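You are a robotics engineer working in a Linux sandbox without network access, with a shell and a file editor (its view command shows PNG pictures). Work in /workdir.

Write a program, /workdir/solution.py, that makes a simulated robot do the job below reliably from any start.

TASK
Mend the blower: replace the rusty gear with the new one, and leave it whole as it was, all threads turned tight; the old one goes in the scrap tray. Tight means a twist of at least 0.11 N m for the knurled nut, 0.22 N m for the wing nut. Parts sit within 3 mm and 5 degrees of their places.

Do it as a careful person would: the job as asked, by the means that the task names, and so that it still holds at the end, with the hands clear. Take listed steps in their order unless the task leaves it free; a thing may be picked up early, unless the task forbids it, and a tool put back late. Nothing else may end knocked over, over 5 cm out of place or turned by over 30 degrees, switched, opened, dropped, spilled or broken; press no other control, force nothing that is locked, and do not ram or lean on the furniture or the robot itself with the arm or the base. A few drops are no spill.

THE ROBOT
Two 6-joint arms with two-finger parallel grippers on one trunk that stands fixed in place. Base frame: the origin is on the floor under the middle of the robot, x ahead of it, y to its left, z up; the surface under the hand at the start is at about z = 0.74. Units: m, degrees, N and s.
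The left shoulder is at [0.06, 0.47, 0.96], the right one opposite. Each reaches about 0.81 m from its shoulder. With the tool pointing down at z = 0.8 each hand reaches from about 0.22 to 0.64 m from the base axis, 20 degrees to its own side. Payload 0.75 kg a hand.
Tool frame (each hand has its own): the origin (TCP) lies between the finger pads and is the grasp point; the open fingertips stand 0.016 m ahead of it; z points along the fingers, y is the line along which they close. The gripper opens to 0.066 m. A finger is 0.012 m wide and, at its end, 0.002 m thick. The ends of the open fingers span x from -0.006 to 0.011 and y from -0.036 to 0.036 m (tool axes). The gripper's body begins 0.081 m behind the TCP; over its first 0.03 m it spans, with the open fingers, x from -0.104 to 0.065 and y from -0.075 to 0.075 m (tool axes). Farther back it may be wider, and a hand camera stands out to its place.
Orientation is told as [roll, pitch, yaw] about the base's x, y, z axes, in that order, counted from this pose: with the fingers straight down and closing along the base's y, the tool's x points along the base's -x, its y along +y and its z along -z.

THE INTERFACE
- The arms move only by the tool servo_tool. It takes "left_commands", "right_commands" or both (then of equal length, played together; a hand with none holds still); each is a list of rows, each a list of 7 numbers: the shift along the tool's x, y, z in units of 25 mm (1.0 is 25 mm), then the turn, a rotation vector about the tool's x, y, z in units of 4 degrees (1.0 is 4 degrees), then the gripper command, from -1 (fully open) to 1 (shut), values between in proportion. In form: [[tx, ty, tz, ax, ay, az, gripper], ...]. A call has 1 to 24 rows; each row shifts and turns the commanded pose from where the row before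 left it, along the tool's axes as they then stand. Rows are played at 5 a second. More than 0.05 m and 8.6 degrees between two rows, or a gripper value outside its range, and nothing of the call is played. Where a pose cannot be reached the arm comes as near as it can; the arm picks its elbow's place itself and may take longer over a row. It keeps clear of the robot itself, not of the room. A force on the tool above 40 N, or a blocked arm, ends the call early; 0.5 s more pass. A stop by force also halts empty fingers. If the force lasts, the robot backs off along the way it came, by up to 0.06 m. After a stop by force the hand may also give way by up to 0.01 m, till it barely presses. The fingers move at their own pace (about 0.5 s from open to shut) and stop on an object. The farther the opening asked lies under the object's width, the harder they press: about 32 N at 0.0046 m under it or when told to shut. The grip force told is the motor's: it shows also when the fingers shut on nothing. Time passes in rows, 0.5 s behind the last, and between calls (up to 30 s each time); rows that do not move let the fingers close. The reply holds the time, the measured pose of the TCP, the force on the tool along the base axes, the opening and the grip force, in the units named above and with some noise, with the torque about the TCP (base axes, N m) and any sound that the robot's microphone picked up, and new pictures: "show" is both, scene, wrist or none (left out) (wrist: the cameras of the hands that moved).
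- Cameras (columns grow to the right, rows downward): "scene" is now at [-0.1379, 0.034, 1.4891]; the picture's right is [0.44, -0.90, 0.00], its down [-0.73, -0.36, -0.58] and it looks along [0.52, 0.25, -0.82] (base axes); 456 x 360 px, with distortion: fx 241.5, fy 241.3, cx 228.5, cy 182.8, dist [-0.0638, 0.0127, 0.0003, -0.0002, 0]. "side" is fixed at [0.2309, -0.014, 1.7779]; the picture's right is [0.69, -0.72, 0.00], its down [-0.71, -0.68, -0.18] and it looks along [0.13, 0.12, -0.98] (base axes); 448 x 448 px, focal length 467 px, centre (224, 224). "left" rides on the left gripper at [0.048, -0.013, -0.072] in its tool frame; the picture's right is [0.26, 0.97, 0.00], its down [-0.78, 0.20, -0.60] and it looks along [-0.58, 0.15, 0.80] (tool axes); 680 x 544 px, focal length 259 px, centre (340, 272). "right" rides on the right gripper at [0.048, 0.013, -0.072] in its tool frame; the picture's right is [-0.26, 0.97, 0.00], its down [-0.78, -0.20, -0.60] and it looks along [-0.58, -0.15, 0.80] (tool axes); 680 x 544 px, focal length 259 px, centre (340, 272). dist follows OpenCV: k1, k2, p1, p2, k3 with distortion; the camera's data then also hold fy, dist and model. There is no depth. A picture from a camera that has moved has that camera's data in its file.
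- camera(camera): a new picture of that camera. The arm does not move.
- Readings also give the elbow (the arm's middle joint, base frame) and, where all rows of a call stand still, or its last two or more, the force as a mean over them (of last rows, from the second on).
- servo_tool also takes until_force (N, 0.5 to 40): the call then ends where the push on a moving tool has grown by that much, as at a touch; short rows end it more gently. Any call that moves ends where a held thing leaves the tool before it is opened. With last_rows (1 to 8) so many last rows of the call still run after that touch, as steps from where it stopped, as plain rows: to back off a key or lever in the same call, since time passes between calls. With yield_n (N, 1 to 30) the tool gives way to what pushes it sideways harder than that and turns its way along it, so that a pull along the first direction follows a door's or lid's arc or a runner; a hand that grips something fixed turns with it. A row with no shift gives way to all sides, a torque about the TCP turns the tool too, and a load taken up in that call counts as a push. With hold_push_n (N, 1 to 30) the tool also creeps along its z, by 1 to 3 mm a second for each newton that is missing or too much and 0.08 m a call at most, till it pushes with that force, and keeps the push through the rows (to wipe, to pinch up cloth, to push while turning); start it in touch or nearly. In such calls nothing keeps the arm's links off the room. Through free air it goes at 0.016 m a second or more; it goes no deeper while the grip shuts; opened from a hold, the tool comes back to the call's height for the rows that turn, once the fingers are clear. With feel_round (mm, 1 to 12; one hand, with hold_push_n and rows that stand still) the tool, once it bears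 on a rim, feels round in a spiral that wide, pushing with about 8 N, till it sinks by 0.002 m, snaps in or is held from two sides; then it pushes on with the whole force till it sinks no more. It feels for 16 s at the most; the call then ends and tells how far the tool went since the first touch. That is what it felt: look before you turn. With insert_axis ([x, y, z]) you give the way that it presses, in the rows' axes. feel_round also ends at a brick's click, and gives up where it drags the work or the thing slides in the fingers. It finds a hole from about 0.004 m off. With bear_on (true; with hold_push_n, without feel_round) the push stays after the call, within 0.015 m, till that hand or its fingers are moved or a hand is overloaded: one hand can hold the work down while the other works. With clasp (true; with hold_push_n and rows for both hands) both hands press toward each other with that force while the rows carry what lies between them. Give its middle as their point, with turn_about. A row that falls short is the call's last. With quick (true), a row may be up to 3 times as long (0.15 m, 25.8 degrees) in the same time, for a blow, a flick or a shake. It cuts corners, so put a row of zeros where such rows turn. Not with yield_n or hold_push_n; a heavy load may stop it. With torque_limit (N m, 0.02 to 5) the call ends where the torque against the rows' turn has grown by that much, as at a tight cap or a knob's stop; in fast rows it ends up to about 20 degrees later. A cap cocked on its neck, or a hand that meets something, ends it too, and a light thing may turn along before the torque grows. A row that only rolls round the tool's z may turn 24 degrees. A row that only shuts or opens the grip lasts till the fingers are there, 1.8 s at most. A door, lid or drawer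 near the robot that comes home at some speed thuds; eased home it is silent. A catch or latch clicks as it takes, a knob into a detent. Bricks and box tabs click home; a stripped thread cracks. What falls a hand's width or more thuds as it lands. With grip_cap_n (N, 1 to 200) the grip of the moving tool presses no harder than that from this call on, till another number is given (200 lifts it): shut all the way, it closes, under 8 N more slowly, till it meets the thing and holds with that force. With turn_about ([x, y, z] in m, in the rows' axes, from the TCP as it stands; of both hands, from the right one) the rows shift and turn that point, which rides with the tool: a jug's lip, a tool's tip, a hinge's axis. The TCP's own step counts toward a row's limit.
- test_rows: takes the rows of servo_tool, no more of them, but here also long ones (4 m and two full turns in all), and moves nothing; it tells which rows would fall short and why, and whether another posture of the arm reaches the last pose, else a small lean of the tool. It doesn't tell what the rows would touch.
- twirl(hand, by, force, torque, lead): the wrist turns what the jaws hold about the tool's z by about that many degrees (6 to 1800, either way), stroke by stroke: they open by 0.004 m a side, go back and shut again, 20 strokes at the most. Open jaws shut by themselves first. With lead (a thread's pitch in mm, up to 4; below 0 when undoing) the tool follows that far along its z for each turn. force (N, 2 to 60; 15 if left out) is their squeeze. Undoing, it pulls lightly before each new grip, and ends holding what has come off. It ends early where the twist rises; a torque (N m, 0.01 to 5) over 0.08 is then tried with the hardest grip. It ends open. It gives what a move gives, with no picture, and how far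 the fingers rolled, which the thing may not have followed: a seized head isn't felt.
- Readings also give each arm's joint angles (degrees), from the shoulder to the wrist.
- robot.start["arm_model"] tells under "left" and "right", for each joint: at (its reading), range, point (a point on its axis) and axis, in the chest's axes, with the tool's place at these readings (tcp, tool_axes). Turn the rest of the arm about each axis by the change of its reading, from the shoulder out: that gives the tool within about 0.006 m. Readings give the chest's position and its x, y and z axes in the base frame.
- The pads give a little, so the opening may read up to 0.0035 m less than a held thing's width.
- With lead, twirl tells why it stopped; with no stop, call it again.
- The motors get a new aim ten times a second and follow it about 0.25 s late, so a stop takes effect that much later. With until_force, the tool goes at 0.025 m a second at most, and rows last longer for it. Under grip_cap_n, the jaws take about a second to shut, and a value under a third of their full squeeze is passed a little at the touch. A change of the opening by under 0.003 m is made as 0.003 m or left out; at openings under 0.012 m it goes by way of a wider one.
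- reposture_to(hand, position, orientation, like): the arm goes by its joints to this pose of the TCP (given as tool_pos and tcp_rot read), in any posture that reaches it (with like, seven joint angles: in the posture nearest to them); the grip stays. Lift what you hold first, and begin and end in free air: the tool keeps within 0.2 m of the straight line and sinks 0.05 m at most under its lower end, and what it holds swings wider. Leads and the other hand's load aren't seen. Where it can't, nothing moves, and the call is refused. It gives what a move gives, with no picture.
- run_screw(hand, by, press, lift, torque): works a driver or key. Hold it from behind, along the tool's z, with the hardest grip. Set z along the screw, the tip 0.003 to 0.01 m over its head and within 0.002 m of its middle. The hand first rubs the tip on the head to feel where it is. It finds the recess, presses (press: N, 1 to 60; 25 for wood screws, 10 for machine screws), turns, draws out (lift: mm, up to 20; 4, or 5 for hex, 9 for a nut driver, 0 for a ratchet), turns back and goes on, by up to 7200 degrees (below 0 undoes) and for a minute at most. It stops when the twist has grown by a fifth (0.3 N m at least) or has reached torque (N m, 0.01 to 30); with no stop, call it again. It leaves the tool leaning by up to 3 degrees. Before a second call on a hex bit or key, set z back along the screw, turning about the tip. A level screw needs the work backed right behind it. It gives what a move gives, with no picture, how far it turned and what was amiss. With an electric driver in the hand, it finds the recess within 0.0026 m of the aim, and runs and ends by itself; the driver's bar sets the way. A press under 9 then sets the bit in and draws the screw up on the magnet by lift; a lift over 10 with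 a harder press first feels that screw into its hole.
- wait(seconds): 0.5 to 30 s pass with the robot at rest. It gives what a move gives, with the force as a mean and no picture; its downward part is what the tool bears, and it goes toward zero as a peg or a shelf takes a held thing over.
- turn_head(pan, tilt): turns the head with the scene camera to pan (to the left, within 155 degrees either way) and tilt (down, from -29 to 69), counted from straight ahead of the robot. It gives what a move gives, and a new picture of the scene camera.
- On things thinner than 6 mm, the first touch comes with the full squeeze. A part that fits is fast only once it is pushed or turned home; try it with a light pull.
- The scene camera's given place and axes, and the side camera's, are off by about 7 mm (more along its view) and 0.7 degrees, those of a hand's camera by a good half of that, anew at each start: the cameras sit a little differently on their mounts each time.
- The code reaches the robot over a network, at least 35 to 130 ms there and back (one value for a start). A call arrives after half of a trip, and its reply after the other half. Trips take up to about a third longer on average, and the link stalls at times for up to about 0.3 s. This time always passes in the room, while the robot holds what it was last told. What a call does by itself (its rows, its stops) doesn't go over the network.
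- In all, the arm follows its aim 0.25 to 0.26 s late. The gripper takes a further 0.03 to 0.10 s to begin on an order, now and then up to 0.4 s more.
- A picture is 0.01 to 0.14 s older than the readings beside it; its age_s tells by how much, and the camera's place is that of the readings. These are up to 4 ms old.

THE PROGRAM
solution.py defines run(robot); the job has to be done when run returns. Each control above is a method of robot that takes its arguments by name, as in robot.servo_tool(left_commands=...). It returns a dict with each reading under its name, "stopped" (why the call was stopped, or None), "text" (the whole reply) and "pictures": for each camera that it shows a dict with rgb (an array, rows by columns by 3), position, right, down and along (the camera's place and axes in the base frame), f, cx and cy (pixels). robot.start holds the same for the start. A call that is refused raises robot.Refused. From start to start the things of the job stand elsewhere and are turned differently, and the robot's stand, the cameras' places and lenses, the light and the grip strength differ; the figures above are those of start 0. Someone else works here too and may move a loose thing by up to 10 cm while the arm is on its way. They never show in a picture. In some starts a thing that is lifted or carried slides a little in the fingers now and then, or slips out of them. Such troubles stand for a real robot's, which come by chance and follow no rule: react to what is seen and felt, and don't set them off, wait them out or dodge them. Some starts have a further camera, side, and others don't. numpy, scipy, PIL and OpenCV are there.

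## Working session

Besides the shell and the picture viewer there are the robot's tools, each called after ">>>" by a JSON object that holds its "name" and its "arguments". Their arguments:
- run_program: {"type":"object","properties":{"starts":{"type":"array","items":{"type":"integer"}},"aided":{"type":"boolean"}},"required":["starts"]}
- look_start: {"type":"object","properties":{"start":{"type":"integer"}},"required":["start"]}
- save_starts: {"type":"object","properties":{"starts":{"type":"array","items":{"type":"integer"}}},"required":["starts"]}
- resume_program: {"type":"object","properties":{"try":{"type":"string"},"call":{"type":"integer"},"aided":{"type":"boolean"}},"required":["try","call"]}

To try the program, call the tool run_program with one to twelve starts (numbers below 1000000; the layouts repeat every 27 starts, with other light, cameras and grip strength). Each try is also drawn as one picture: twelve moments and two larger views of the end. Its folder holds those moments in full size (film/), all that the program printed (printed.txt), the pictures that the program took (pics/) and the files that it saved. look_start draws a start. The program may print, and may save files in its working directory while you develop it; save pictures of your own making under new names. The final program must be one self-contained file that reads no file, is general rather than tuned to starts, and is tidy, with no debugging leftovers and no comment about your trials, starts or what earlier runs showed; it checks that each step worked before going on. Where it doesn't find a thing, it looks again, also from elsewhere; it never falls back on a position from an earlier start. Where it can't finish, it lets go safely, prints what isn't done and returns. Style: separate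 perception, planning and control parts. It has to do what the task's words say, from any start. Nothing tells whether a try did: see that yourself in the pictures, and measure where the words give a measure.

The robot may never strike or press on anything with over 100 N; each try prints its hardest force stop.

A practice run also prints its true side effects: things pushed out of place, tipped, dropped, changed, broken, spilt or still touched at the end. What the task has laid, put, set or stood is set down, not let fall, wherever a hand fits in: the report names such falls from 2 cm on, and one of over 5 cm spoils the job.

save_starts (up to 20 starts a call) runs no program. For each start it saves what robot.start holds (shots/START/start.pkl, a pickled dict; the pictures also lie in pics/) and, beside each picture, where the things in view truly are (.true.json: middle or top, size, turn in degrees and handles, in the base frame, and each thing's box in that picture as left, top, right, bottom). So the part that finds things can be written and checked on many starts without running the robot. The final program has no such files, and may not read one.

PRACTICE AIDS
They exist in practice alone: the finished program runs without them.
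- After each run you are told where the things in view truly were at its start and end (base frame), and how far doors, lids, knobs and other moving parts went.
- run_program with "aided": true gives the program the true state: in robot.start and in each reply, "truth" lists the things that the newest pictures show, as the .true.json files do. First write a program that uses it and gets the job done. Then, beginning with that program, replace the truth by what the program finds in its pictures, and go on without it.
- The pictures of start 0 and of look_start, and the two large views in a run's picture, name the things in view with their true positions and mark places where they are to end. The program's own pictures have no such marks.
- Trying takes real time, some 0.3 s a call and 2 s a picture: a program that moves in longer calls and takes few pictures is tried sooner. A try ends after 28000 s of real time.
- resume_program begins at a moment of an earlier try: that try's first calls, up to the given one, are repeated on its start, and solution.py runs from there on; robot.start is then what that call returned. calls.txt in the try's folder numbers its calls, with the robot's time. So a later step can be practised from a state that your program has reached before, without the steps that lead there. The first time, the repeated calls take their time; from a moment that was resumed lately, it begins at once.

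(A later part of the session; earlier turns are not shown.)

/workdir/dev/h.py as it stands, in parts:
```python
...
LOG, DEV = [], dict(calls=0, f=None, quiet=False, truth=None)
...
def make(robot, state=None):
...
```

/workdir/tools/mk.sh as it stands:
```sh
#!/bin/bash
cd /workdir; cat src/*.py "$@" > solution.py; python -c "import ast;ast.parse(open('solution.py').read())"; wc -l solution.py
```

```bash
cd /workdir; grep -v "housing doubt 0.1" runs/047_start4/printed.txt | cut -c1-170 | grep -v settle | head -170
```

```text
SAVED s13 call 1064 t 1215.8
 find crank [call 1064 t 1216]
   #0 crank sup 0.72 len 355 col 0.69 d [ 2.1 -2.  -1. ] [-0.2  0.   0.3] at [-244.    36.5   -1.1] yaw -57.7 tilt 0.2
 grasp crank [call 1070 t 1222]
   #1 crank sup 0.83 len 795 col 0.77 d [-1.8 -1.3  0.9] [-0.3  0.1  0.5] at [-246.1   37.4   -0.2] yaw -57.2 tilt 0.3
    lower True n=5 miss [ 1.2 -0.7  1.6  0.1] tool [-246.8   36.3   20.2] sw 58 lean 0.2 op 41.6 push 1.2 Tz -0.03
   #2 crank sup 0.79 len 659 col 0.85 d [-0.6 -0.4 -0.7] [-0.1  0.4  0.1] at [-246.8   37.7   -0.9] yaw -57.1 tilt 0.4
    lower True n=2 miss [-0.9  0.9 -0.6 -0.1] tool [-245.8   38.5   17.7] sw 59 lean 0.7 op 41.6 push 0.3 Tz -0.05
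    grip 31.5 sq 32.7
   #3 crank (held) sup 0.79 len 591 col 0.85 d [ 0.2 -0.6 -0.1] [-0.1  1.4  0.3] at [-248.8   34.4   11.5] yaw -57.1 tilt 1.2
   #4 crank wheel sup 0.76 len 111 col 0.69 d [ 0.  0. -0.] [0.1 0.5 0.3] at [-39.8   0.1  62.4] yaw -179.6 tilt 0.7
 put_on crank 0.35432433962967025 [call 1092 t 1249]
   #5 crank (held) sup 0.85 len 599 col 0.81 d [0.3 0.1 0.3] [-0.  -0.3  0.1] at [-40.7  -1.2 161.7] yaw -89.8 tilt 0.5
   #6 crank (held) sup 0.84 len 604 col 0.81 d [-0.  0. -0.] [ 0.  0. -0.] at [-40.5  -0.9 149.5] yaw -89.7 tilt 0.4
 pass_gate 129.6 [call 1096 t 1252]
    lower True n=5 miss [0.  0.1 1.5 0.1] tool [-39.5   0.2 148.7] sw 48 lean 1.1 op 31.5 push -1.0 Tz 0.04
   #7 crank (held) sup 0.83 len 577 col 0.83 d [-0.  -0.1 -0.1] [-0.1 -0.   0. ] at [-40.1  -0.2 131. ] yaw -89.7 tilt 0.1
    lower False n=3 miss [-0.7  0.3 -2.4  0.1] tool [-39.3   0.9 145.7] sw 48 lean 1.0 op 31.5 push 7.1 Tz 0.07
   [1107] stopped in row 2 (left hand): it sank and bears again, or is held from two sides; the commanded pose is now th ['the left tool went since the first touch: [0.00
   #8 crank (held) sup 0.83 len 565 col 0.83 d [0.3 0.2 0.4] [-1.3 -0.6 -0.1] at [-39.8   1.7 116.6] yaw -90.0 tilt 1.3
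    lower False n=5 miss [-1.8  0.1  1.4 -0.3] tool [-39.6   2.3 133.9] sw 49 lean 1.0 op 31.5 push 5.1 Tz 0.04
   #9 crank (held) sup 0.79 len 540 col 0.83 d [ 0.1 -0.2  0.2] [-1.2 -0.3  0.2] at [-39.6   1.3 116.7] yaw -89.3 tilt 2.2
   #10 crank sup 0.71 len 569 col 0.80 d [-0.7 -0.1  0.4] [-1.5  2.   1. ] at [-40.1   0.7 117.3] yaw -88.5 tilt 2.5
Done: put on the crank.
SAVED s14 call 1119 t 1275.9
 find knurled nut [call 1119 t 1276]
   #11 knurled nut sup 0.89 len 182 col 0.82 d [-0.1 -0.5 -0.2] [-0. -0. -0.] at [-161.4  -86.9   -2.3] yaw 160.7 tilt 0.0
 grasp knurled nut [call 1125 t 1283]
   #12 knurled nut sup 0.90 len 256 col 0.81 d [1.  0.1 0.7] [-0. -0.  0.] at [-162.4  -86.7   -1.7] yaw 160.7 tilt 0.0
    lower True n=4 miss [ 0.6 -0.5 -0.3 -0.3] tool [-162.9  -87.2   21.6] sw 104 lean 0.2 op 42.0 push -0.2 Tz -0.02
   #13 knurled nut sup 0.77 len 270 col 0.78 d [ 0.7 -0.1  0.1] [ 0.  0. -0.] at [-163.   -86.4   -1.6] yaw 160.7 tilt 0.1
    lower True n=3 miss [ 0.4 -0.4  1.1 -0.2] tool [-163.4  -86.8   16.3] sw 104 lean 0.1 op 42.0 push -1.0 Tz 0.00
    grip 29.0 sq 32.9
   #14 knurled nut (held) sup 0.95 len 239 col 0.77 d [ 0.8  0.2 -0.4] [ 0.2  0.1 -0. ] at [-165.7  -88.4    9.6] yaw 160.5 tilt 0.8
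 start_nut knurled nut [call 1141 t 1300]
   #15 knurled nut (held) sup 0.87 len 206 col 0.82 d [ 0.2  0.1 -0. ] [ 0.2 -0.4 -0. ] at [-40.1   0.2 162.9] yaw -136.3 tilt 0.8
   #16 knurled nut (held) sup 0.89 len 197 col 0.83 d [-0.  0.  0.] [ 0.2 -0.   0. ] at [-40.6   1.2 151.2] yaw -136.3 tilt 0.3
    lower True n=4 miss [-0.5 -0.3  0.3  0.1] tool [-40.7   0.7 160.9] sw 168 lean 0.6 op 29.0 push -0.2 Tz 0.04
   #17 knurled nut (held) sup 0.88 len 198 col 0.83 d [-0. -0.  0.] [0. 0. 0.] at [-39.9   0.4 143.2] yaw -136.5 tilt 0.3
    lower False n=4 miss [ 0.5 -0.2  0.4  0.1] tool [-40.7  -0.4 155.6] sw 168 lean 0.4 op 28.7 push 6.8 Tz 0.06
    lift False tool [-40.2  -0.8 154.1] sw -169 lean 0.7 op 28.7 push -12.6 Tz -0.11
 screw_down knurled nut [call 1169 t 1329]
   #18 knurled nut sup 0.78 len 277 col 0.82 d [ 0.5 -0.1  0.7] [ 0.   0.1 -0. ] at [-40.3  -0.4 136.7] yaw -114.1 tilt 0.1
    lower True n=0 miss [ 0.6 -0.2  1.3 -0. ] tool [-40.3  -0.6 154. ] sw 169 lean 0.7 op 41.6 push -2.8 Tz -0.03
    grip 28.7 sq 32.7
  unwound -339 tool [-40.2  -0.5 153.5] sw -169 lean 0.9 op 28.7 push -2.8 Tz -0.01 z 135.1
   #19 knurled nut sup 0.66 len 241 col 0.81 d [ 0.3 -0.2  0.7] [ 0.  0. -0.] at [-40.3  -0.3 135.8] yaw -93.0 tilt 0.1
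    lower True n=0 miss [-0.1 -0.1  0.8  0. ] tool [-40.1   0.1 153.6] sw 169 lean 0.6 op 41.6 push -3.2 Tz -0.05
    grip 29.0 sq 32.7
  unwound -678 tool [-39.7  -0.1 152.8] sw -169 lean 0.6 op 28.7 push -3.5 Tz 0.05 z 134.3
   #20 knurled nut sup 0.68 len 242 col 0.81 d [ 0.1 -0.3  0.3] [ 0.1  0.  -0. ] at [-40.2  -0.2 134.6] yaw -71.9 tilt 0.1
    lower True n=0 miss [-0.5  0.2 -0.1 -0. ] tool [-39.7   0.5 153.5] sw 169 lean 0.5 op 41.6 push -3.6 Tz 0.00
    grip 28.7 sq 32.7
  unwound -1016 tool [-39.7   0.2 153. ] sw -169 lean 0.6 op 28.7 push -1.7 Tz -0.01 z 133.3
   #21 knurled nut sup 0.62 len 216 col 0.81 d [-0.  -0.2  0.2] [ 0. -0. -0.] at [-40.2  -0.1 133.5] yaw -50.5 tilt 0.0
    lower True n=0 miss [-0.6  0.  -0.4 -0. ] tool [-39.9   0.6 152.8] sw 169 lean 0.5 op 41.6 push -3.5 Tz -0.01
    grip 29.0 sq 33.5
  unwound -1356 tool [-39.3   0.4 152.2] sw -169 lean 0.5 op 28.7 push -2.9 Tz 0.02 z 132.2
   #22 knurled nut sup 0.60 len 211 col 0.81 d [ 0.  -0.2  0.2] [ 0. -0. -0.] at [-40.1  -0.2 132.4] yaw -29.6 tilt 0.0
    lower True n=2 miss [-0.7  0.3 -0.5 -0.2] tool [-39.6   0.6 151.8] sw 170 lean 0.5 op 41.6 push -1.1 Tz 0.04
    grip 28.7 sq 32.7
  unwound -1695 tool [-39.7  -0.  150.5] sw -170 lean 0.5 op 28.7 push -5.7 Tz 0.05 z 131.1
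   #23 knurled nut sup 0.57 len 199 col 0.81 d [-0.1 -0.1  0.1] [ 0. -0.  0.] at [-40.1  -0.1 131.3] yaw -8.7 tilt 0.0
    lower True n=6 miss [-0.3  0.4 -0.6  0.2] tool [-39.5   0.3 150.8] sw 169 lean 0.5 op 41.6 push -1.9 Tz -0.01
    grip 29.0 sq 33.2
   [1216] stopped in row 18 (left hand): the torque grew by the amount asked; the commanded pose is now the measured one []
  unwound -1825 tool [-39.7   0.1 150.4] sw 39 lean 0.6 op 28.7 push -3.6 Tz -0.27 z 130.7
 tighten knurled nut [call 1216 t 1408]
  unwound -1825 tool [-39.8   0.1 150.3] sw 39 lean 0.6 op 28.7 push -2.3 Tz 0.09 z 130.7
  unwound -1827 tool [-39.7   0.2 150.4] sw 37 lean 0.6 op 28.7 push -3.4 Tz 0.25 z 130.7
  unwound -1828 tool [-39.7   0.2 150.2] sw 35 lean 0.6 op 28.7 push -3.0 Tz 0.17 z 130.7
  unwound -1831 tool [-39.9   0.1 150.2] sw 33 lean 0.5 op 28.7 push -0.4 Tz 0.27 z 130.7
  unwound -1833 tool [-39.9   0.1 150.2] sw 31 lean 0.5 op 28.7 push -1.7 Tz 0.25 z 130.7
  unwound -1835 tool [-39.9   0.1 150.3] sw 29 lean 0.6 op 28.7 push 0.3 Tz 0.25 z 130.7
  unwound -1836 tool [-39.9   0.2 150.2] sw 28 lean 0.5 op 28.7 push -3.7 Tz 0.30 z 130.7
  unwound -1838 tool [-39.8   0.2 150.2] sw 26 lean 0.5 op 28.7 push -5.0 Tz 0.39 z 130.7
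   #24 knurled nut sup 0.87 len 234 col 0.87 d [-0.3 -0.3  0.5] [ 0. -0. -0.] at [-39.9   0.4 131.2] yaw -151.8 tilt 0.0
Done: put on the knurled nut.
SAVED s15 call 1227 t 1416.6
 find scrap tray [call 1227 t 1417]
   #25 search scrap tray False 0.07  cpu 2.9
   #26 search scrap tray False 0.08  cpu 2.9
   #27 search scrap tray False 0.07  cpu 2.9
   #28 search scrap tray False 0.08  cpu 2.9
   #29 search scrap tray False 0.07  cpu 3.1
 calibrate [call 1242 t 1459]
 find scrap tray [call 1252 t 1476]
   #35 search scrap tray True 0.56 [ 425. -180.] cpu 3.1
   #36 scrap tray sup 0.54 len 347 col 0.68 d [ 6.3  5.9 -1.6] [-0.1 -0.   2.4] at [247.9  -9.7  -2.1] yaw -175.2 tilt 0.1
 find rusty gear [call 1258 t 1490]
   #37 rusty gear sup 0.71 len 166 col 0.43 d [-16.2   3.8   2.4] [ 0.  -0.  -0.2] at [ 119.7 -135.6    3.1] yaw -42.5 tilt 0.0
 grasp rusty gear [call 1263 t 1497]
   #38 rusty gear sup 0.76 len 304 col 0.44 d [-1.1 -1.  -1.2] [ 0.  -0.   0.3] at [ 118.3 -135.6    1.8] yaw -42.2 tilt 0.1
    lower True n=5 miss [-0.2 -0.3 -0.7 -0.3] tool [ 118.  -135.4   43. ] sw 4 lean 0.3 op 30.1 push 1.2 Tz 0.04
   #39 rusty gear sup 0.79 len 351 col 0.43 d [-0.4 -0.  -1. ] [ 0.  -0.1 -0. ] at [ 118.  -135.3    0.9] yaw -42.3 tilt 0.1
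    lower True n=2 miss [ 0.4  0.3 -0.6  0. ] tool [ 118.2 -135.7   37.9] sw 4 lean 0.3 op 30.1 push 1.3 Tz 0.06
    grip 14.7 sq 32.9
   #40 rusty gear (held) sup 0.86 len 308 col 0.44 d [-0.2 -0.  -0.3] [ 0.   0.3 -0.1] at [ 120.1 -136.    10.2] yaw -42.4 tilt 0.3
 find scrap tray [call 1279 t 1513]
    grip 14.7 sq 33.2
   #41 scrap tray sup 0.70 len 334 col 0.71 d [-0.3 -0.4  0.1] [-0.  -0.  -0.2] at [248.2  -9.3  -2. ] yaw -175.4 tilt 0.0
   #42 rusty gear (held) sup 0.80 len 292 col 0.72 d [-0.  -0.   0.1] [-0.1  0.1  0. ] at [250.  -13.8  20. ] yaw -70.2 tilt 0.4
    lower False n=5 miss [-1.6 -1.3 -2.4  0.1] tool [247.7  -8.5  41.5] sw -2 lean 1.0 op 14.7 push 6.4 Tz 0.03
   #43 rusty gear sup 0.73 len 298 col 0.70 d [ 0.1  0.2 -0.1] [-0.  -0.   0.1] at [247.2  -7.7   4.3] yaw -70.4 tilt 0.0
   #44 scrap tray sup 0.80 len 444 col 0.67 d [0.2 0.1 0.1] [ 0.  -0.1 -0. ] at [248.   -9.4  -1.9] yaw -175.4 tilt 0.1
   #45 rusty gear sup 0.63 len 106 col 0.72 d [-1.3  0.8 -4.3] [-0.   0.  -0.1] at [247.5  -6.3   0. ] yaw -70.5 tilt 0.0
Done: put the rusty gear in the scrap tray.
SAVED s16 call 1298 t 1533.7
Done: clear the hands.
```

```bash
cd /workdir; df -h . | tail -1; du -sh runs runs/047_start4 runs/047_start4/pics runs/047_start4/log.pkl; ls runs/047_start4/pics | head -5; ls runs/047_start4/pics | wc -l; cat > dev/full.py <<'EOF'
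@guarded
def run(robot):
    f = make(robot); job = DEV['job']
    job.ATTEMPTS = 3
    job.run()
EOF
tools/mk.sh dev/h.py dev/full.py
```

```text
/dev/vda        252G  3.1G   79G   4% /
1.4G	runs
1137_left.json
1137_left.png
1143_left.json
1143_left.png
1148_left.json
94
2028 solution.py
```

>>> {"name": "run_program", "arguments": {"starts": [0,7,10], "aided": true}}

```text
start 0: the program ran to its end; ended at 1765 s after 1477 calls; force stops 0; side effects: none; picture: runs/048_start0/film.png
truly, at the start (base frame, m): blower housing middle [0.465, 0.196, 0.81], turned -62.0 degrees; new gear middle [0.31, 0.41, 0.757], turned -65.0 degrees; crank wheel middle [0.437, 0.249, 0.836], turned -62.0 degrees; gear bridge middle [0.452, 0.221, 0.83], turned -62.0 degrees; crank middle [0.404, 0.231, 0.886], turned -152.0 degrees; knurled nut middle [0.437, 0.249, 0.879], turned -62.0 degrees; wing nut middle [0.416, 0.29, 0.846], turned -62.0 degrees; wing nut middle [0.489, 0.152, 0.846], turned -62.0 degrees; rusty gear middle [0.456, 0.213, 0.808], turned -62.0 degrees; tray top [0.334, -0.068, 0.744], turned -80.0 degrees; scrap tray middle [0.334, -0.068, 0.754], turned -80.0 degrees
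truly, at the end (base frame, m): blower housing middle [0.465, 0.196, 0.81], turned -62.0 degrees; new gear middle [0.456, 0.213, 0.808], turned -48.0 degrees; crank wheel middle [0.437, 0.249, 0.836], turned -62.0 degrees; gear bridge middle [0.452, 0.221, 0.83], turned -63.0 degrees; crank middle [0.404, 0.231, 0.886], turned -153.0 degrees; knurled nut middle [0.437, 0.249, 0.879], turned -43.0 degrees; wing nut middle [0.416, 0.29, 0.846], turned 114.0 degrees; wing nut middle [0.489, 0.152, 0.846], turned -76.0 degrees; rusty gear middle [0.337, -0.066, 0.76], turned -125.0 degrees; tray top [0.334, -0.068, 0.744], turned -80.0 degrees
ty gear (held) sup 0.79 len 278 col 0.43 d [-0.   0.  -0.4] [0.1 0.6 0.2] at [  79.9 -170.     6.5] yaw -52.2 tilt 0.2
 park right [call 1416 t 1697]
   #210 rusty gear (held) sup 0.80 len 282 col 0.50 d [-0.1 -0.   0.1] [-0.   0.2  0. ] at [  83.8 -171.2  191.8] yaw -52.6 tilt 8.6
   #212 rusty gear (held) sup 0.79 len 284 col 0.39 d [ 0.   0.  -0.1] [ 0.1 -0.2  0. ] at [ 379.4 -223.8   19. ] yaw -85.2 tilt 0.4
    lower False n=5 miss [-0.6 -0.3 -0.4  0.1] tool [ 378.2 -222.5   37. ] sw -0 lean 5.3 op 15.1 push 8.0 Tz -0.04
   #213 rusty gear sup 0.82 len 375 col 0.38 d [ 0.   0.4 -0. ] [ 0.1 -0.  -0.1] at [ 379.1 -223.2    0.6] yaw -85.3 tilt 0.1
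 find rusty gear [call 1432 t 1716]
   #214 rusty gear sup 0.78 len 201 col 0.41 d [-0.5  0.   0.1] [ 0. -0. -0.] at [ 379.1 -222.7    0.7] yaw -85.3 tilt 0.0
 grasp rusty gear [call 1435 t 1719]
   #215 rusty gear sup 0.83 len 350 col 0.38 d [ 0.4 -0.   0. ] [ 0. -0. -0.] at [ 379.1 -223.1    0.8] yaw -85.3 tilt 0.1
    lower True n=6 miss [0.3 0.2 1.3 0.2] tool [ 379.1 -223.4   40. ] sw 0 lean 0.3 op 29.9 push 1.1 Tz -0.03
   #216 rusty gear sup 0.89 len 385 col 0.38 d [-0.1 -0.3  0.1] [ 0.1 -0.  -0. ] at [ 378.7 -223.     0.9] yaw -85.4 tilt 0.1
    lower True n=1 miss [ 0.6  1.  -0.5  0.2] tool [ 379.3 -224.    37.8] sw 0 lean 0.4 op 29.9 push 1.4 Tz -0.03
    settle True n=6 miss [ 0.5 -0.1 -0.3  0.1] tool [ 378.4 -223.4   37.7] sw 0 lean 0.3 op 29.9 push -8.7 Tz -0.02
    grip 15.1 sq 32.1
   #217 rusty gear (held) sup 0.83 len 310 col 0.40 d [-0.3  0.1  0. ] [ 0.2 -0.   0.4] at [ 379.7 -226.8   10. ] yaw -85.0 tilt 1.0
 find scrap tray [call 1455 t 1736]
    grip 15.1 sq 32.1
   #218 scrap tray sup 0.89 len 642 col 0.64 d [-0.1 -0.4  0.2] [-0.2 -0.  -0.1] at [ 192.5 -239.7   -1.9] yaw 162.0 tilt 0.2
   #219 rusty gear (held) sup 0.80 len 296 col 0.73 d [ 0.  0. -0.] [ 0.1 -0.1 -0.1] at [ 197.1 -244.    16.4] yaw -63.4 tilt 1.2
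    lower False n=5 miss [-1.6 -1.1 -2.8  0.1] tool [ 192.4 -238.4   42.2] sw 0 lean 0.4 op 15.1 push 6.8 Tz -0.05
   #220 rusty gear sup 0.70 len 301 col 0.72 d [-0.6  0.3 -1.4] [-0.   0.   0.3] at [ 192.4 -237.2    3.6] yaw -62.8 tilt 0.0
   #221 scrap tray sup 0.94 len 763 col 0.59 d [ 0.6 -0.1 -1. ] [-0.1 -0.1 -0. ] at [ 192.  -239.5   -2.9] yaw 161.9 tilt 0.1
   #222 rusty gear sup 0.56 len 97 col 0.70 d [-0.6  0.1 -2.2] [-0.   0.  -0.1] at [ 192.2 -236.6    1.4] yaw -62.9 tilt 0.0
Done: put the rusty gear in the scrap tray.
SAVED s16 call 1474 t 1756.5
Done: clear the hands.

start 7: the program ran to its end; ended at 1772 s after 1430 calls; force stops 0; side effects: none; picture: runs/048_start7/film.png
truly, at the start (base frame, m): blower housing middle [0.44, 0.034, 0.81], turned -95.0 degrees; new gear middle [0.49, 0.247, 0.757], turned -107.0 degrees; crank wheel middle [0.445, 0.094, 0.836], turned -95.0 degrees; gear bridge middle [0.443, 0.062, 0.83], turned -95.0 degrees; crank middle [0.408, 0.098, 0.886], turned 175.0 degrees; knurled nut middle [0.445, 0.094, 0.879], turned -95.0 degrees; wing nut middle [0.449, 0.14, 0.846], turned -95.0 degrees; wing nut middle [0.436, -0.015, 0.846], turned -95.0 degrees; rusty gear middle [0.442, 0.054, 0.808], turned -95.0 degrees; tray top [0.476, -0.242, 0.744], turned -79.0 degrees; scrap tray middle [0.476, -0.242, 0.754], turned -79.0 degrees; blower leaflet middle [0.708, 0.156, 0.873], turned -81.0 degrees
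truly, at the end (base frame, m): blower housing middle [0.44, 0.035, 0.81], turned -95.0 degrees; new gear middle [0.442, 0.054, 0.808], turned -128.0 degrees; crank wheel middle [0.446, 0.094, 0.836], turned -94.0 degrees; gear bridge middle [0.443, 0.062, 0.83], turned -95.0 degrees; crank middle [0.408, 0.097, 0.886], turned 175.0 degrees; knurled nut middle [0.445, 0.094, 0.879], turned 121.0 degrees; wing nut middle [0.449, 0.14, 0.846], turned 101.0 degrees; wing nut middle [0.436, -0.015, 0.846], turned -176.0 degrees; rusty gear middle [0.479, -0.242, 0.76], turned -169.0 degrees; tray top [0.476, -0.242, 0.744], turned -79.0 degrees; scrap tray middle [0.476, -0.242, 0.754], turned -79.0 degrees
ol [-40.    0.  149.7] sw 44 lean 0.7 op 28.6 push -3.3 Tz 0.20 z 130.7
  unwound 553 tool [-40.    0.  149.7] sw 42 lean 0.7 op 28.6 push -2.5 Tz 0.20 z 130.7
  unwound 551 tool [-40.   -0.3 149.7] sw 40 lean 0.6 op 28.8 push -3.7 Tz 0.34 z 130.7
   #203 housing doubt 0.1 sup 0.89 len 651 [ 0.1  0.7 -0.6] [ 0.1 -0.   0.2] cpu 0.1
   #203 knurled nut sup 0.73 len 190 col 0.87 d [ 0.1 -0.2  0.2] [0. 0. 0.] at [-40.2   0.1 130.8] yaw -142.1 tilt 0.0
Done: put on the knurled nut.
SAVED s15 call 1376 t 1705.7
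 find scrap tray [call 1380 t 1714]
   #204 scrap tray sup 0.69 len 421 col 0.73 d [ 7.9  8.5 -0.9] [-0.   0.  -6.1] at [292.8  59.7  -0.9] yaw -163.4 tilt 0.0
 find rusty gear [call 1384 t 1719]
   #205 rusty gear sup 0.66 len 182 col 0.44 d [ 0.5 -4.3  2.4] [0.  0.  0.2] at [ 120.6 -136.6    3.6] yaw -30.8 tilt 0.0
 grasp rusty gear [call 1389 t 1727]
   #206 rusty gear sup 0.71 len 328 col 0.43 d [-0.3  0.1 -1.3] [ 0.  -0.   0.1] at [ 120.4 -136.4    2.3] yaw -30.7 tilt 0.0
    lower True n=5 miss [-0.3  0.1 -0.7 -0.2] tool [ 120.4 -136.1   43.5] sw 11 lean 0.4 op 29.7 push 0.8 Tz -0.03
   #207 rusty gear sup 0.84 len 387 col 0.42 d [-0.6 -0.3 -1.4] [ 0.  -0.2  0.1] at [ 119.7 -136.4    0.9] yaw -30.6 tilt 0.2
    lower True n=2 miss [ 0.4  2.3  0.8 -0.2] tool [ 122.  -136.6   36.6] sw 11 lean 0.8 op 29.7 push 1.4 Tz -0.03
    settle True n=3 miss [0.5 0.4 0.7 0.2] tool [ 120.1 -136.9   36.7] sw 11 lean 0.5 op 29.7 push -0.8 Tz 0.05
    grip 15.0 sq 28.0
   #208 rusty gear (held) sup 0.81 len 301 col 0.44 d [-1.1 -0.3 -0.1] [ 0.2 -0.3 -0.2] at [ 121.4 -136.5    9.4] yaw -30.8 tilt 0.9
 find scrap tray [call 1406 t 1742]
    grip 15.0 sq 27.7
   #209 scrap tray sup 0.60 len 286 col 0.75 d [ 0.3 -0.5  0.2] [-0.  -0.  -0.2] at [292.4  60.1  -0.7] yaw -163.7 tilt 0.0
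   #210 rusty gear (held) sup 0.77 len 287 col 0.72 d [-0.  -0.   0.1] [-0.   0.   0.1] at [295.4  54.4  19.3] yaw -73.4 tilt 1.0
    lower False n=7 miss [-2.  -0.2 -1.2  0.3] tool [292.5  61.1  40.5] sw -1 lean 0.9 op 15.0 push 7.8 Tz -0.05
   #211 rusty gear sup 0.70 len 324 col 0.69 d [ 0.2  0.2 -0.3] [0.  0.  0.1] at [292.3  61.9   4.4] yaw -73.9 tilt 0.0
   #212 scrap tray sup 0.56 len 322 col 0.72 d [-0.   0.6 -0.4] [-0.  0.  0.] at [292.6  59.5  -1.1] yaw -163.7 tilt 0.0
   #213 rusty gear sup 0.51 len 96 col 0.69 d [-0.   0.  -0.1] [-0.   0.  -0.2] at [292.4  62.    4.3] yaw -74.1 tilt 0.0
Done: put the rusty gear in the scrap tray.
SAVED s16 call 1427 t 1765.2
Done: clear the hands.

start 10: the program ran to its end; ended at 1137 s after 1047 calls; force stops 1, the hardest at 40 N; side effects: none; picture: runs/048_start10/film.png
truly, at the start (base frame, m): blower housing middle [0.373, 0.236, 0.81], turned -120.0 degrees; new gear middle [0.301, 0.505, 0.757], turned 144.0 degrees; crank wheel middle [0.403, 0.288, 0.836], turned -120.0 degrees; gear bridge middle [0.387, 0.26, 0.83], turned -120.0 degrees; crank middle [0.37, 0.306, 0.886], turned 150.0 degrees; knurled nut middle [0.403, 0.288, 0.879], turned -120.0 degrees; wing nut middle [0.426, 0.328, 0.846], turned -120.0 degrees; wing nut middle [0.348, 0.192, 0.846], turned -120.0 degrees; rusty gear middle [0.383, 0.252, 0.808], turned -120.0 degrees; tray top [0.344, -0.089, 0.744], turned -72.0 degrees
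truly, at the end (base frame, m): blower housing middle [0.373, 0.236, 0.81], turned -120.0 degrees; new gear middle [0.383, 0.253, 0.808], turned 110.0 degrees; crank wheel middle [0.403, 0.288, 0.836], turned -120.0 degrees; gear bridge middle [0.387, 0.26, 0.83], turned -120.0 degrees; crank middle [0.477, 0.481, 0.769], turned 116.0 degrees; knurled nut middle [0.395, 0.444, 0.748], turned 61.0 degrees; wing nut middle [0.385, 0.525, 0.752], turned -81.0 degrees; wing nut middle [0.25, 0.092, 0.752], turned -126.0 degrees; rusty gear middle [0.311, 0.054, 0.757], turned -150.0 degrees; tray top [0.344, -0.089, 0.744], turned -72.0 degrees
lt 0.1
 grasp outer wing nut [call 1025 t 1112]
   #162 outer wing nut sup 0.81 len 319 col 0.62 d [ 2.1  1.3 -3.7] [ 0.  -0.1 -0.2] at [206.4 -35.6  -4.6] yaw -6.9 tilt 0.1
   [1032]  ["left hand out of reach, approached as far as the arm can: row 1 (row 1: the arm would meet the robot's body; short by 0.004 m and 0.0 degrees)"]
    lower False n=4 miss [ 0.8 -0.6 -7.8  0.2] tool [206.3 -36.5  26.6] sw -61 lean 0.1 op 29.6 push 1.5 Tz -0.03
   #163 outer wing nut sup 0.78 len 367 col 0.57 d [-0.9 -0.6  2. ] [-0.1 -0.   0.5] at [205.5 -36.1  -2.6] yaw -6.4 tilt 0.1
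   [1034]  ["left hand out of reach, approached as far as the arm can: row 1 (row 1: the arm would meet the robot's body; short by 0.005 m and 1.0 degrees)"]
    lower False n=1 miss [ 0.8  0.4 -9.5  0.7] tool [206.2 -36.5  26.3] sw -61 lean 0.1 op 29.6 push 0.4 Tz -0.03
   [1035]  ["left hand out of reach, approached as far as the arm can: row 1 (row 1: the arm would meet the robot's body; short by 0.004 m and 0.0 degrees)"]
   [1036]  ["left hand out of reach, approached as far as the arm can: row 1 (row 1: the arm would meet the robot's body; short by 0.005 m and 0.0 degrees)"]
   [1037]  ["left hand out of reach, approached as far as the arm can: row 1 (row 1: the arm would meet the robot's body; short by 0.005 m and 0.0 degrees)"]
   [1038]  ["left hand out of reach, approached as far as the arm can: row 1 (row 1: the arm would meet the robot's body; short by 0.005 m and 0.0 degrees)"]
   [1039]  ["left hand out of reach, approached as far as the arm can: row 1 (row 1: the arm would meet the robot's body; short by 0.005 m and 0.0 degrees)"]
   [1040]  ["left hand out of reach, approached as far as the arm can: row 1 (row 1: the arm would meet the robot's body; short by 0.005 m and 0.0 degrees)"]
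   [1041]  ["left hand out of reach, approached as far as the arm can: row 1 (row 1: the arm would meet the robot's body; short by 0.004 m and 0.0 degrees)"]
   [1042]  ["left hand out of reach, approached as far as the arm can: row 1 (row 1: the arm would meet the robot's body; short by 0.004 m and 0.0 degrees)"]
    settle False n=8 miss [ 1.  -0.1 -8.2  0.7] tool [205.9 -37.   25.1] sw -61 lean 0.0 op 29.6 push -0.3 Tz -0.07
Trouble: the hand did not get down to the outer wing nut.
SAVED t06 call 1042 t 1126.5
 recover [call 1042 t 1126]
Not done: put on the outer wing nut; put on the inner wing nut; put on the crank; put on the knurled nut; put the rusty gear in the scrap tray; clear the hands.
```

```bash
cd /workdir; cat > tools/tr.sh <<'EOF'
#!/bin/bash
# troubles of runs
for d in /workdir/runs/$1*; do echo "== $(basename $d)"; grep -nE "Trouble|REJECTED|^   \[[0-9]+\]|Not done|Traceback|Error|search|doubt (3|15|50)|survey" $d/printed.txt | grep -vE "torque grew by|it sank and bears" | cut -c1-${2:-190} | awk '{k=$0; gsub(/[0-9.\-]+/,"",k); if(k!=p) print; p=k}' | head -${3:-30}; done
EOF
chmod +x tools/tr.sh; tools/tr.sh 048 230 40
```

```text
== 048_start0
2: survey [468. 208.] -60 {'new': array([318., 402.]), 'tray': array([354., -72.])} cpu 12.1
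575:   #168 crank (held) REJECTED sup 0.33 len 323 col 0.48 d [-0.6  0.3  1.4] [ 0.7 -3.   0.4] at [-39.5   1.6 123.1] yaw -89.5 tilt 2.7
577:Trouble: the crank does not go onto its pins.
== 048_start10
2: survey [372. 240.] -120 {'new': array([288., 486.]), 'tray': array([336., -90.])} cpu 11.8
228:   [448]  ["left hand out of reach, approached as far as the arm can: row 1 (row 1: the arm would meet the robot's body; short by 0.005 m and 0.0 degrees)"]
261:Trouble: the crank wheel does not come off.
313:   [601] stopped in row 1 (left hand): the force on the tool passed its limit at 40 N (the readings are from after the  []
450:Trouble: the gear bridge does not go onto its pins.
516:   [986]  ["left hand out of reach, approached as far as the arm can: row 1 (row 1: the arm would meet the robot's body; short by 0.003 m and 0.0 degrees)"]
530:Trouble: the hand did not get down to the outer wing nut.
537:   [1009]  ["left hand out of reach, approached as far as the arm can: row 1 (row 1: the arm would meet the robot's body; short by 0.003 m and 0.0 degrees)"]
551:Trouble: the hand did not get down to the outer wing nut.
558:   [1032]  ["left hand out of reach, approached as far as the arm can: row 1 (row 1: the arm would meet the robot's body; short by 0.004 m and 0.0 degrees)"]
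572:Trouble: the hand did not get down to the outer wing nut.
575:Not done: put on the outer wing nut; put on the inner wing nut; put on the crank; put on the knurled nut; put the rusty gear in the scrap tray; clear the hands.
== 048_start7
2: survey [436.  48.] -96 {'new': array([480., 240.]), 'tray': array([ 480., -246.])} cpu 11.7
252:Trouble: the crank wheel does not come off.
506:Trouble: the inner wing nut slipped out of the fingers.
598:Trouble: the crank does not go onto its pins.
```

```bash
cd /workdir; for d in runs/048*; do stat -c '%y %n' $d/solution.py $d/s00.state $d/s10.state $d/printed.txt; done; sed -n 236,264p runs/048_start10/printed.txt | cut -c1-170; echo ....; sed -n 238,256p runs/048_start7/printed.txt | cut -c1-170
```

```text
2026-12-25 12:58:00.121234332 +0000 runs/048_start0/solution.py
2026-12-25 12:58:01.177334417 +0000 runs/048_start0/s00.state
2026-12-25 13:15:25.716230849 +0000 runs/048_start0/s10.state
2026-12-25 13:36:06.958321544 +0000 runs/048_start0/printed.txt
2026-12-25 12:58:01.539746597 +0000 runs/048_start10/solution.py
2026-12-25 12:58:02.500596084 +0000 runs/048_start10/s00.state
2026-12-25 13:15:21.526266580 +0000 runs/048_start10/s10.state
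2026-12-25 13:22:43.990285242 +0000 runs/048_start10/printed.txt
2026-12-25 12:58:00.299961530 +0000 runs/048_start7/solution.py
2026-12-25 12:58:01.237108980 +0000 runs/048_start7/s00.state
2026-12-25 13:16:23.871278465 +0000 runs/048_start7/s10.state
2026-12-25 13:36:09.747057179 +0000 runs/048_start7/printed.txt
    lower True n=5 miss [-0.1 -0.9 -0.3  0. ] tool [ -8.8  -0.7 107.4] sw 95 lean 0.3 op 53.8 push 1.5 Tz 0.07
   #71 housing doubt 0.1 sup 0.93 len 1008 [-0.1 -0.   0.4] [ 0.  -0.1  0.1] cpu 0.0
   #71 gear bridge sup 0.90 len 447 col 0.76 d [0.1 0.1 0.1] [ 0.3 -0.2  0. ] at [-8.  -0.1 86. ] yaw 0.0 tilt 1.0
    lower True n=1 miss [ 1.3 -0.9 -0.1  0.2] tool [ -8.2  -1.9 103.4] sw 95 lean 0.6 op 53.8 push 0.9 Tz 0.03
    settle True n=5 miss [ 0.6 -0.3  0.9 -0.6] tool [ -8.   -1.1 102.4] sw 96 lean 0.1 op 53.8 push -1.7 Tz 0.04
    grip 37.8 sq 33.3
    lift True tool [ -9.5  -0.9 106.8] sw 95 lean 0.3 op 37.8 push -17.2 Tz 0.03
    lift True tool [ -9.7  -2.2 167. ] sw 95 lean 1.2 op 37.8 push -14.2 Tz -0.05
 park None [call 477 t 581]
   #72 gear bridge (held) sup 0.90 len 777 col 0.81 d [-0.3 -0.2 -0.3] [-0.3  0.4 -0.1] at [ -8.9  -4.  160.9] yaw -0.1 tilt 1.2
   #74 gear bridge (held) sup 0.97 len 1000 col 0.86 d [0.1 0.1 0.3] [ 0.3 -0.2  0. ] at [-325.4   -0.2   17.2] yaw 66.6 tilt 0.3
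    lower False n=5 miss [-1.1 -0.  -1.3  0.1] tool [-328.3    0.9   17.6] sw 121 lean 0.4 op 37.8 push 6.8 Tz 0.07
   #75 gear bridge sup 0.92 len 963 col 0.88 d [-0.1 -0.1 -0.6] [-0.  -0.2  0. ] at [-327.8    1.5    0.9] yaw 66.7 tilt 0.2
Done: take off the gear bridge.
SAVED s06 call 492 t 596.4
 grasp crank wheel [call 492 t 596]
   #76 housing doubt 0.1 sup 0.77 len 1044 [ 0.4 -0.4  0.1] [ 0.  -0.  -0.1] cpu 0.1
   #76 crank wheel sup 0.74 len 332 col 0.77 d [-0.1 -0.1  0.4] [ 0.5  0.2 -1.2] at [-40.1  -0.1  62.4] yaw -1.2 tilt 0.6
    lower True n=5 miss [ 0.4 -0.3  0.7  0.3] tool [-39.9  -1.1 127.7] sw 120 lean 0.6 op 39.8 push 0.1 Tz 0.03
   #77 housing doubt 0.1 sup 0.83 len 1128 [-0.4 -0.2  0.2] [ 0.   0.1 -0.1] cpu 0.0
   #77 crank wheel sup 0.73 len 428 col 0.76 d [-0.1 -0.   0.2] [-0.  -0.   0.4] at [-40.2  -0.2  62.6] yaw -0.9 tilt 0.5
    lower True n=2 miss [-0.5  0.3  0.1  0.2] tool [-40.   -0.2 124.6] sw 120 lean 0.3 op 39.8 push 1.4 Tz -0.04
    settle True n=0 miss [-0.5  0.3  0.1  0.2] tool [-40.   -0.2 124.6] sw 120 lean 0.3 op 39.8 push 1.4 Tz -0.04
    grip 23.0 sq 32.9
    lift False tool [-39.9  -0.5 124.5] sw 120 lean 0.4 op 23.0 push -17.2 Tz 0.02
Trouble: the crank wheel does not come off.
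SAVED t01 call 508 t 615.9
 recover [call 508 t 616]
    lift False tool [-39.9  -0.6 124.8] sw 120 lean 0.5 op 23.0 push -20.2 Tz 0.03
....
    lower False n=6 miss [-1.2 -0.4 -0.2  0.1] tool [-335.2  -35.6   17.1] sw -31 lean 0.7 op 37.6 push 11.3 Tz -0.04
   #73 gear bridge sup 0.99 len 1091 col 0.82 d [ 0.1  0.  -0.2] [-0.1 -0.3 -0.1] at [-335.3  -35.6    0.2] yaw 52.2 tilt 0.3
Done: take off the gear bridge.
SAVED s06 call 492 t 629.2
 grasp crank wheel [call 492 t 629]
   #74 housing doubt 0.1 sup 0.88 len 1405 [ 0.3 -0.1  0.1] [ 0.  -0.1 -0. ] cpu 0.1
   #74 crank wheel sup 0.79 len 415 col 0.82 d [-0.1 -0.1 -0.3] [ 0.1 -0.2 -0.9] at [-40.1  -0.1  61.7] yaw -0.9 tilt 0.2
    lower True n=5 miss [-0.  -0.9 -0.5 -0. ] tool [-41.2  -0.3 128.2] sw -36 lean 0.2 op 39.6 push 1.7 Tz 0.03
   #75 housing doubt 0.1 sup 0.87 len 1360 [-0.1  0.2 -0.1] [-0.  -0.1  0. ] cpu 0.0
   #75 crank wheel sup 0.73 len 462 col 0.75 d [-0.   0.1 -0. ] [0.1 0.2 0.5] at [-40.1  -0.1  61.7] yaw -0.4 tilt 0.2
    lower True n=2 miss [-0.3 -0.7  0.8  0. ] tool [-40.7  -0.1 122.9] sw -36 lean 0.2 op 39.6 push 0.3 Tz 0.00
    settle True n=0 miss [-0.3 -0.7  0.8  0. ] tool [-40.7  -0.1 122.9] sw -36 lean 0.2 op 39.6 push 0.3 Tz 0.00
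    grip 23.1 sq 28.0
    lift False tool [-41.   -1.1 123.5] sw -35 lean 0.4 op 23.1 push -16.1 Tz -0.01
Trouble: the crank wheel does not come off.
SAVED t01 call 510 t 651.3
 recover [call 510 t 651]
    lift False tool [-41.1  -1.  125.3] sw -35 lean 0.5 op 23.1 push -17.7 Tz 0.01
 grasp crank wheel [call 517 t 659]
```

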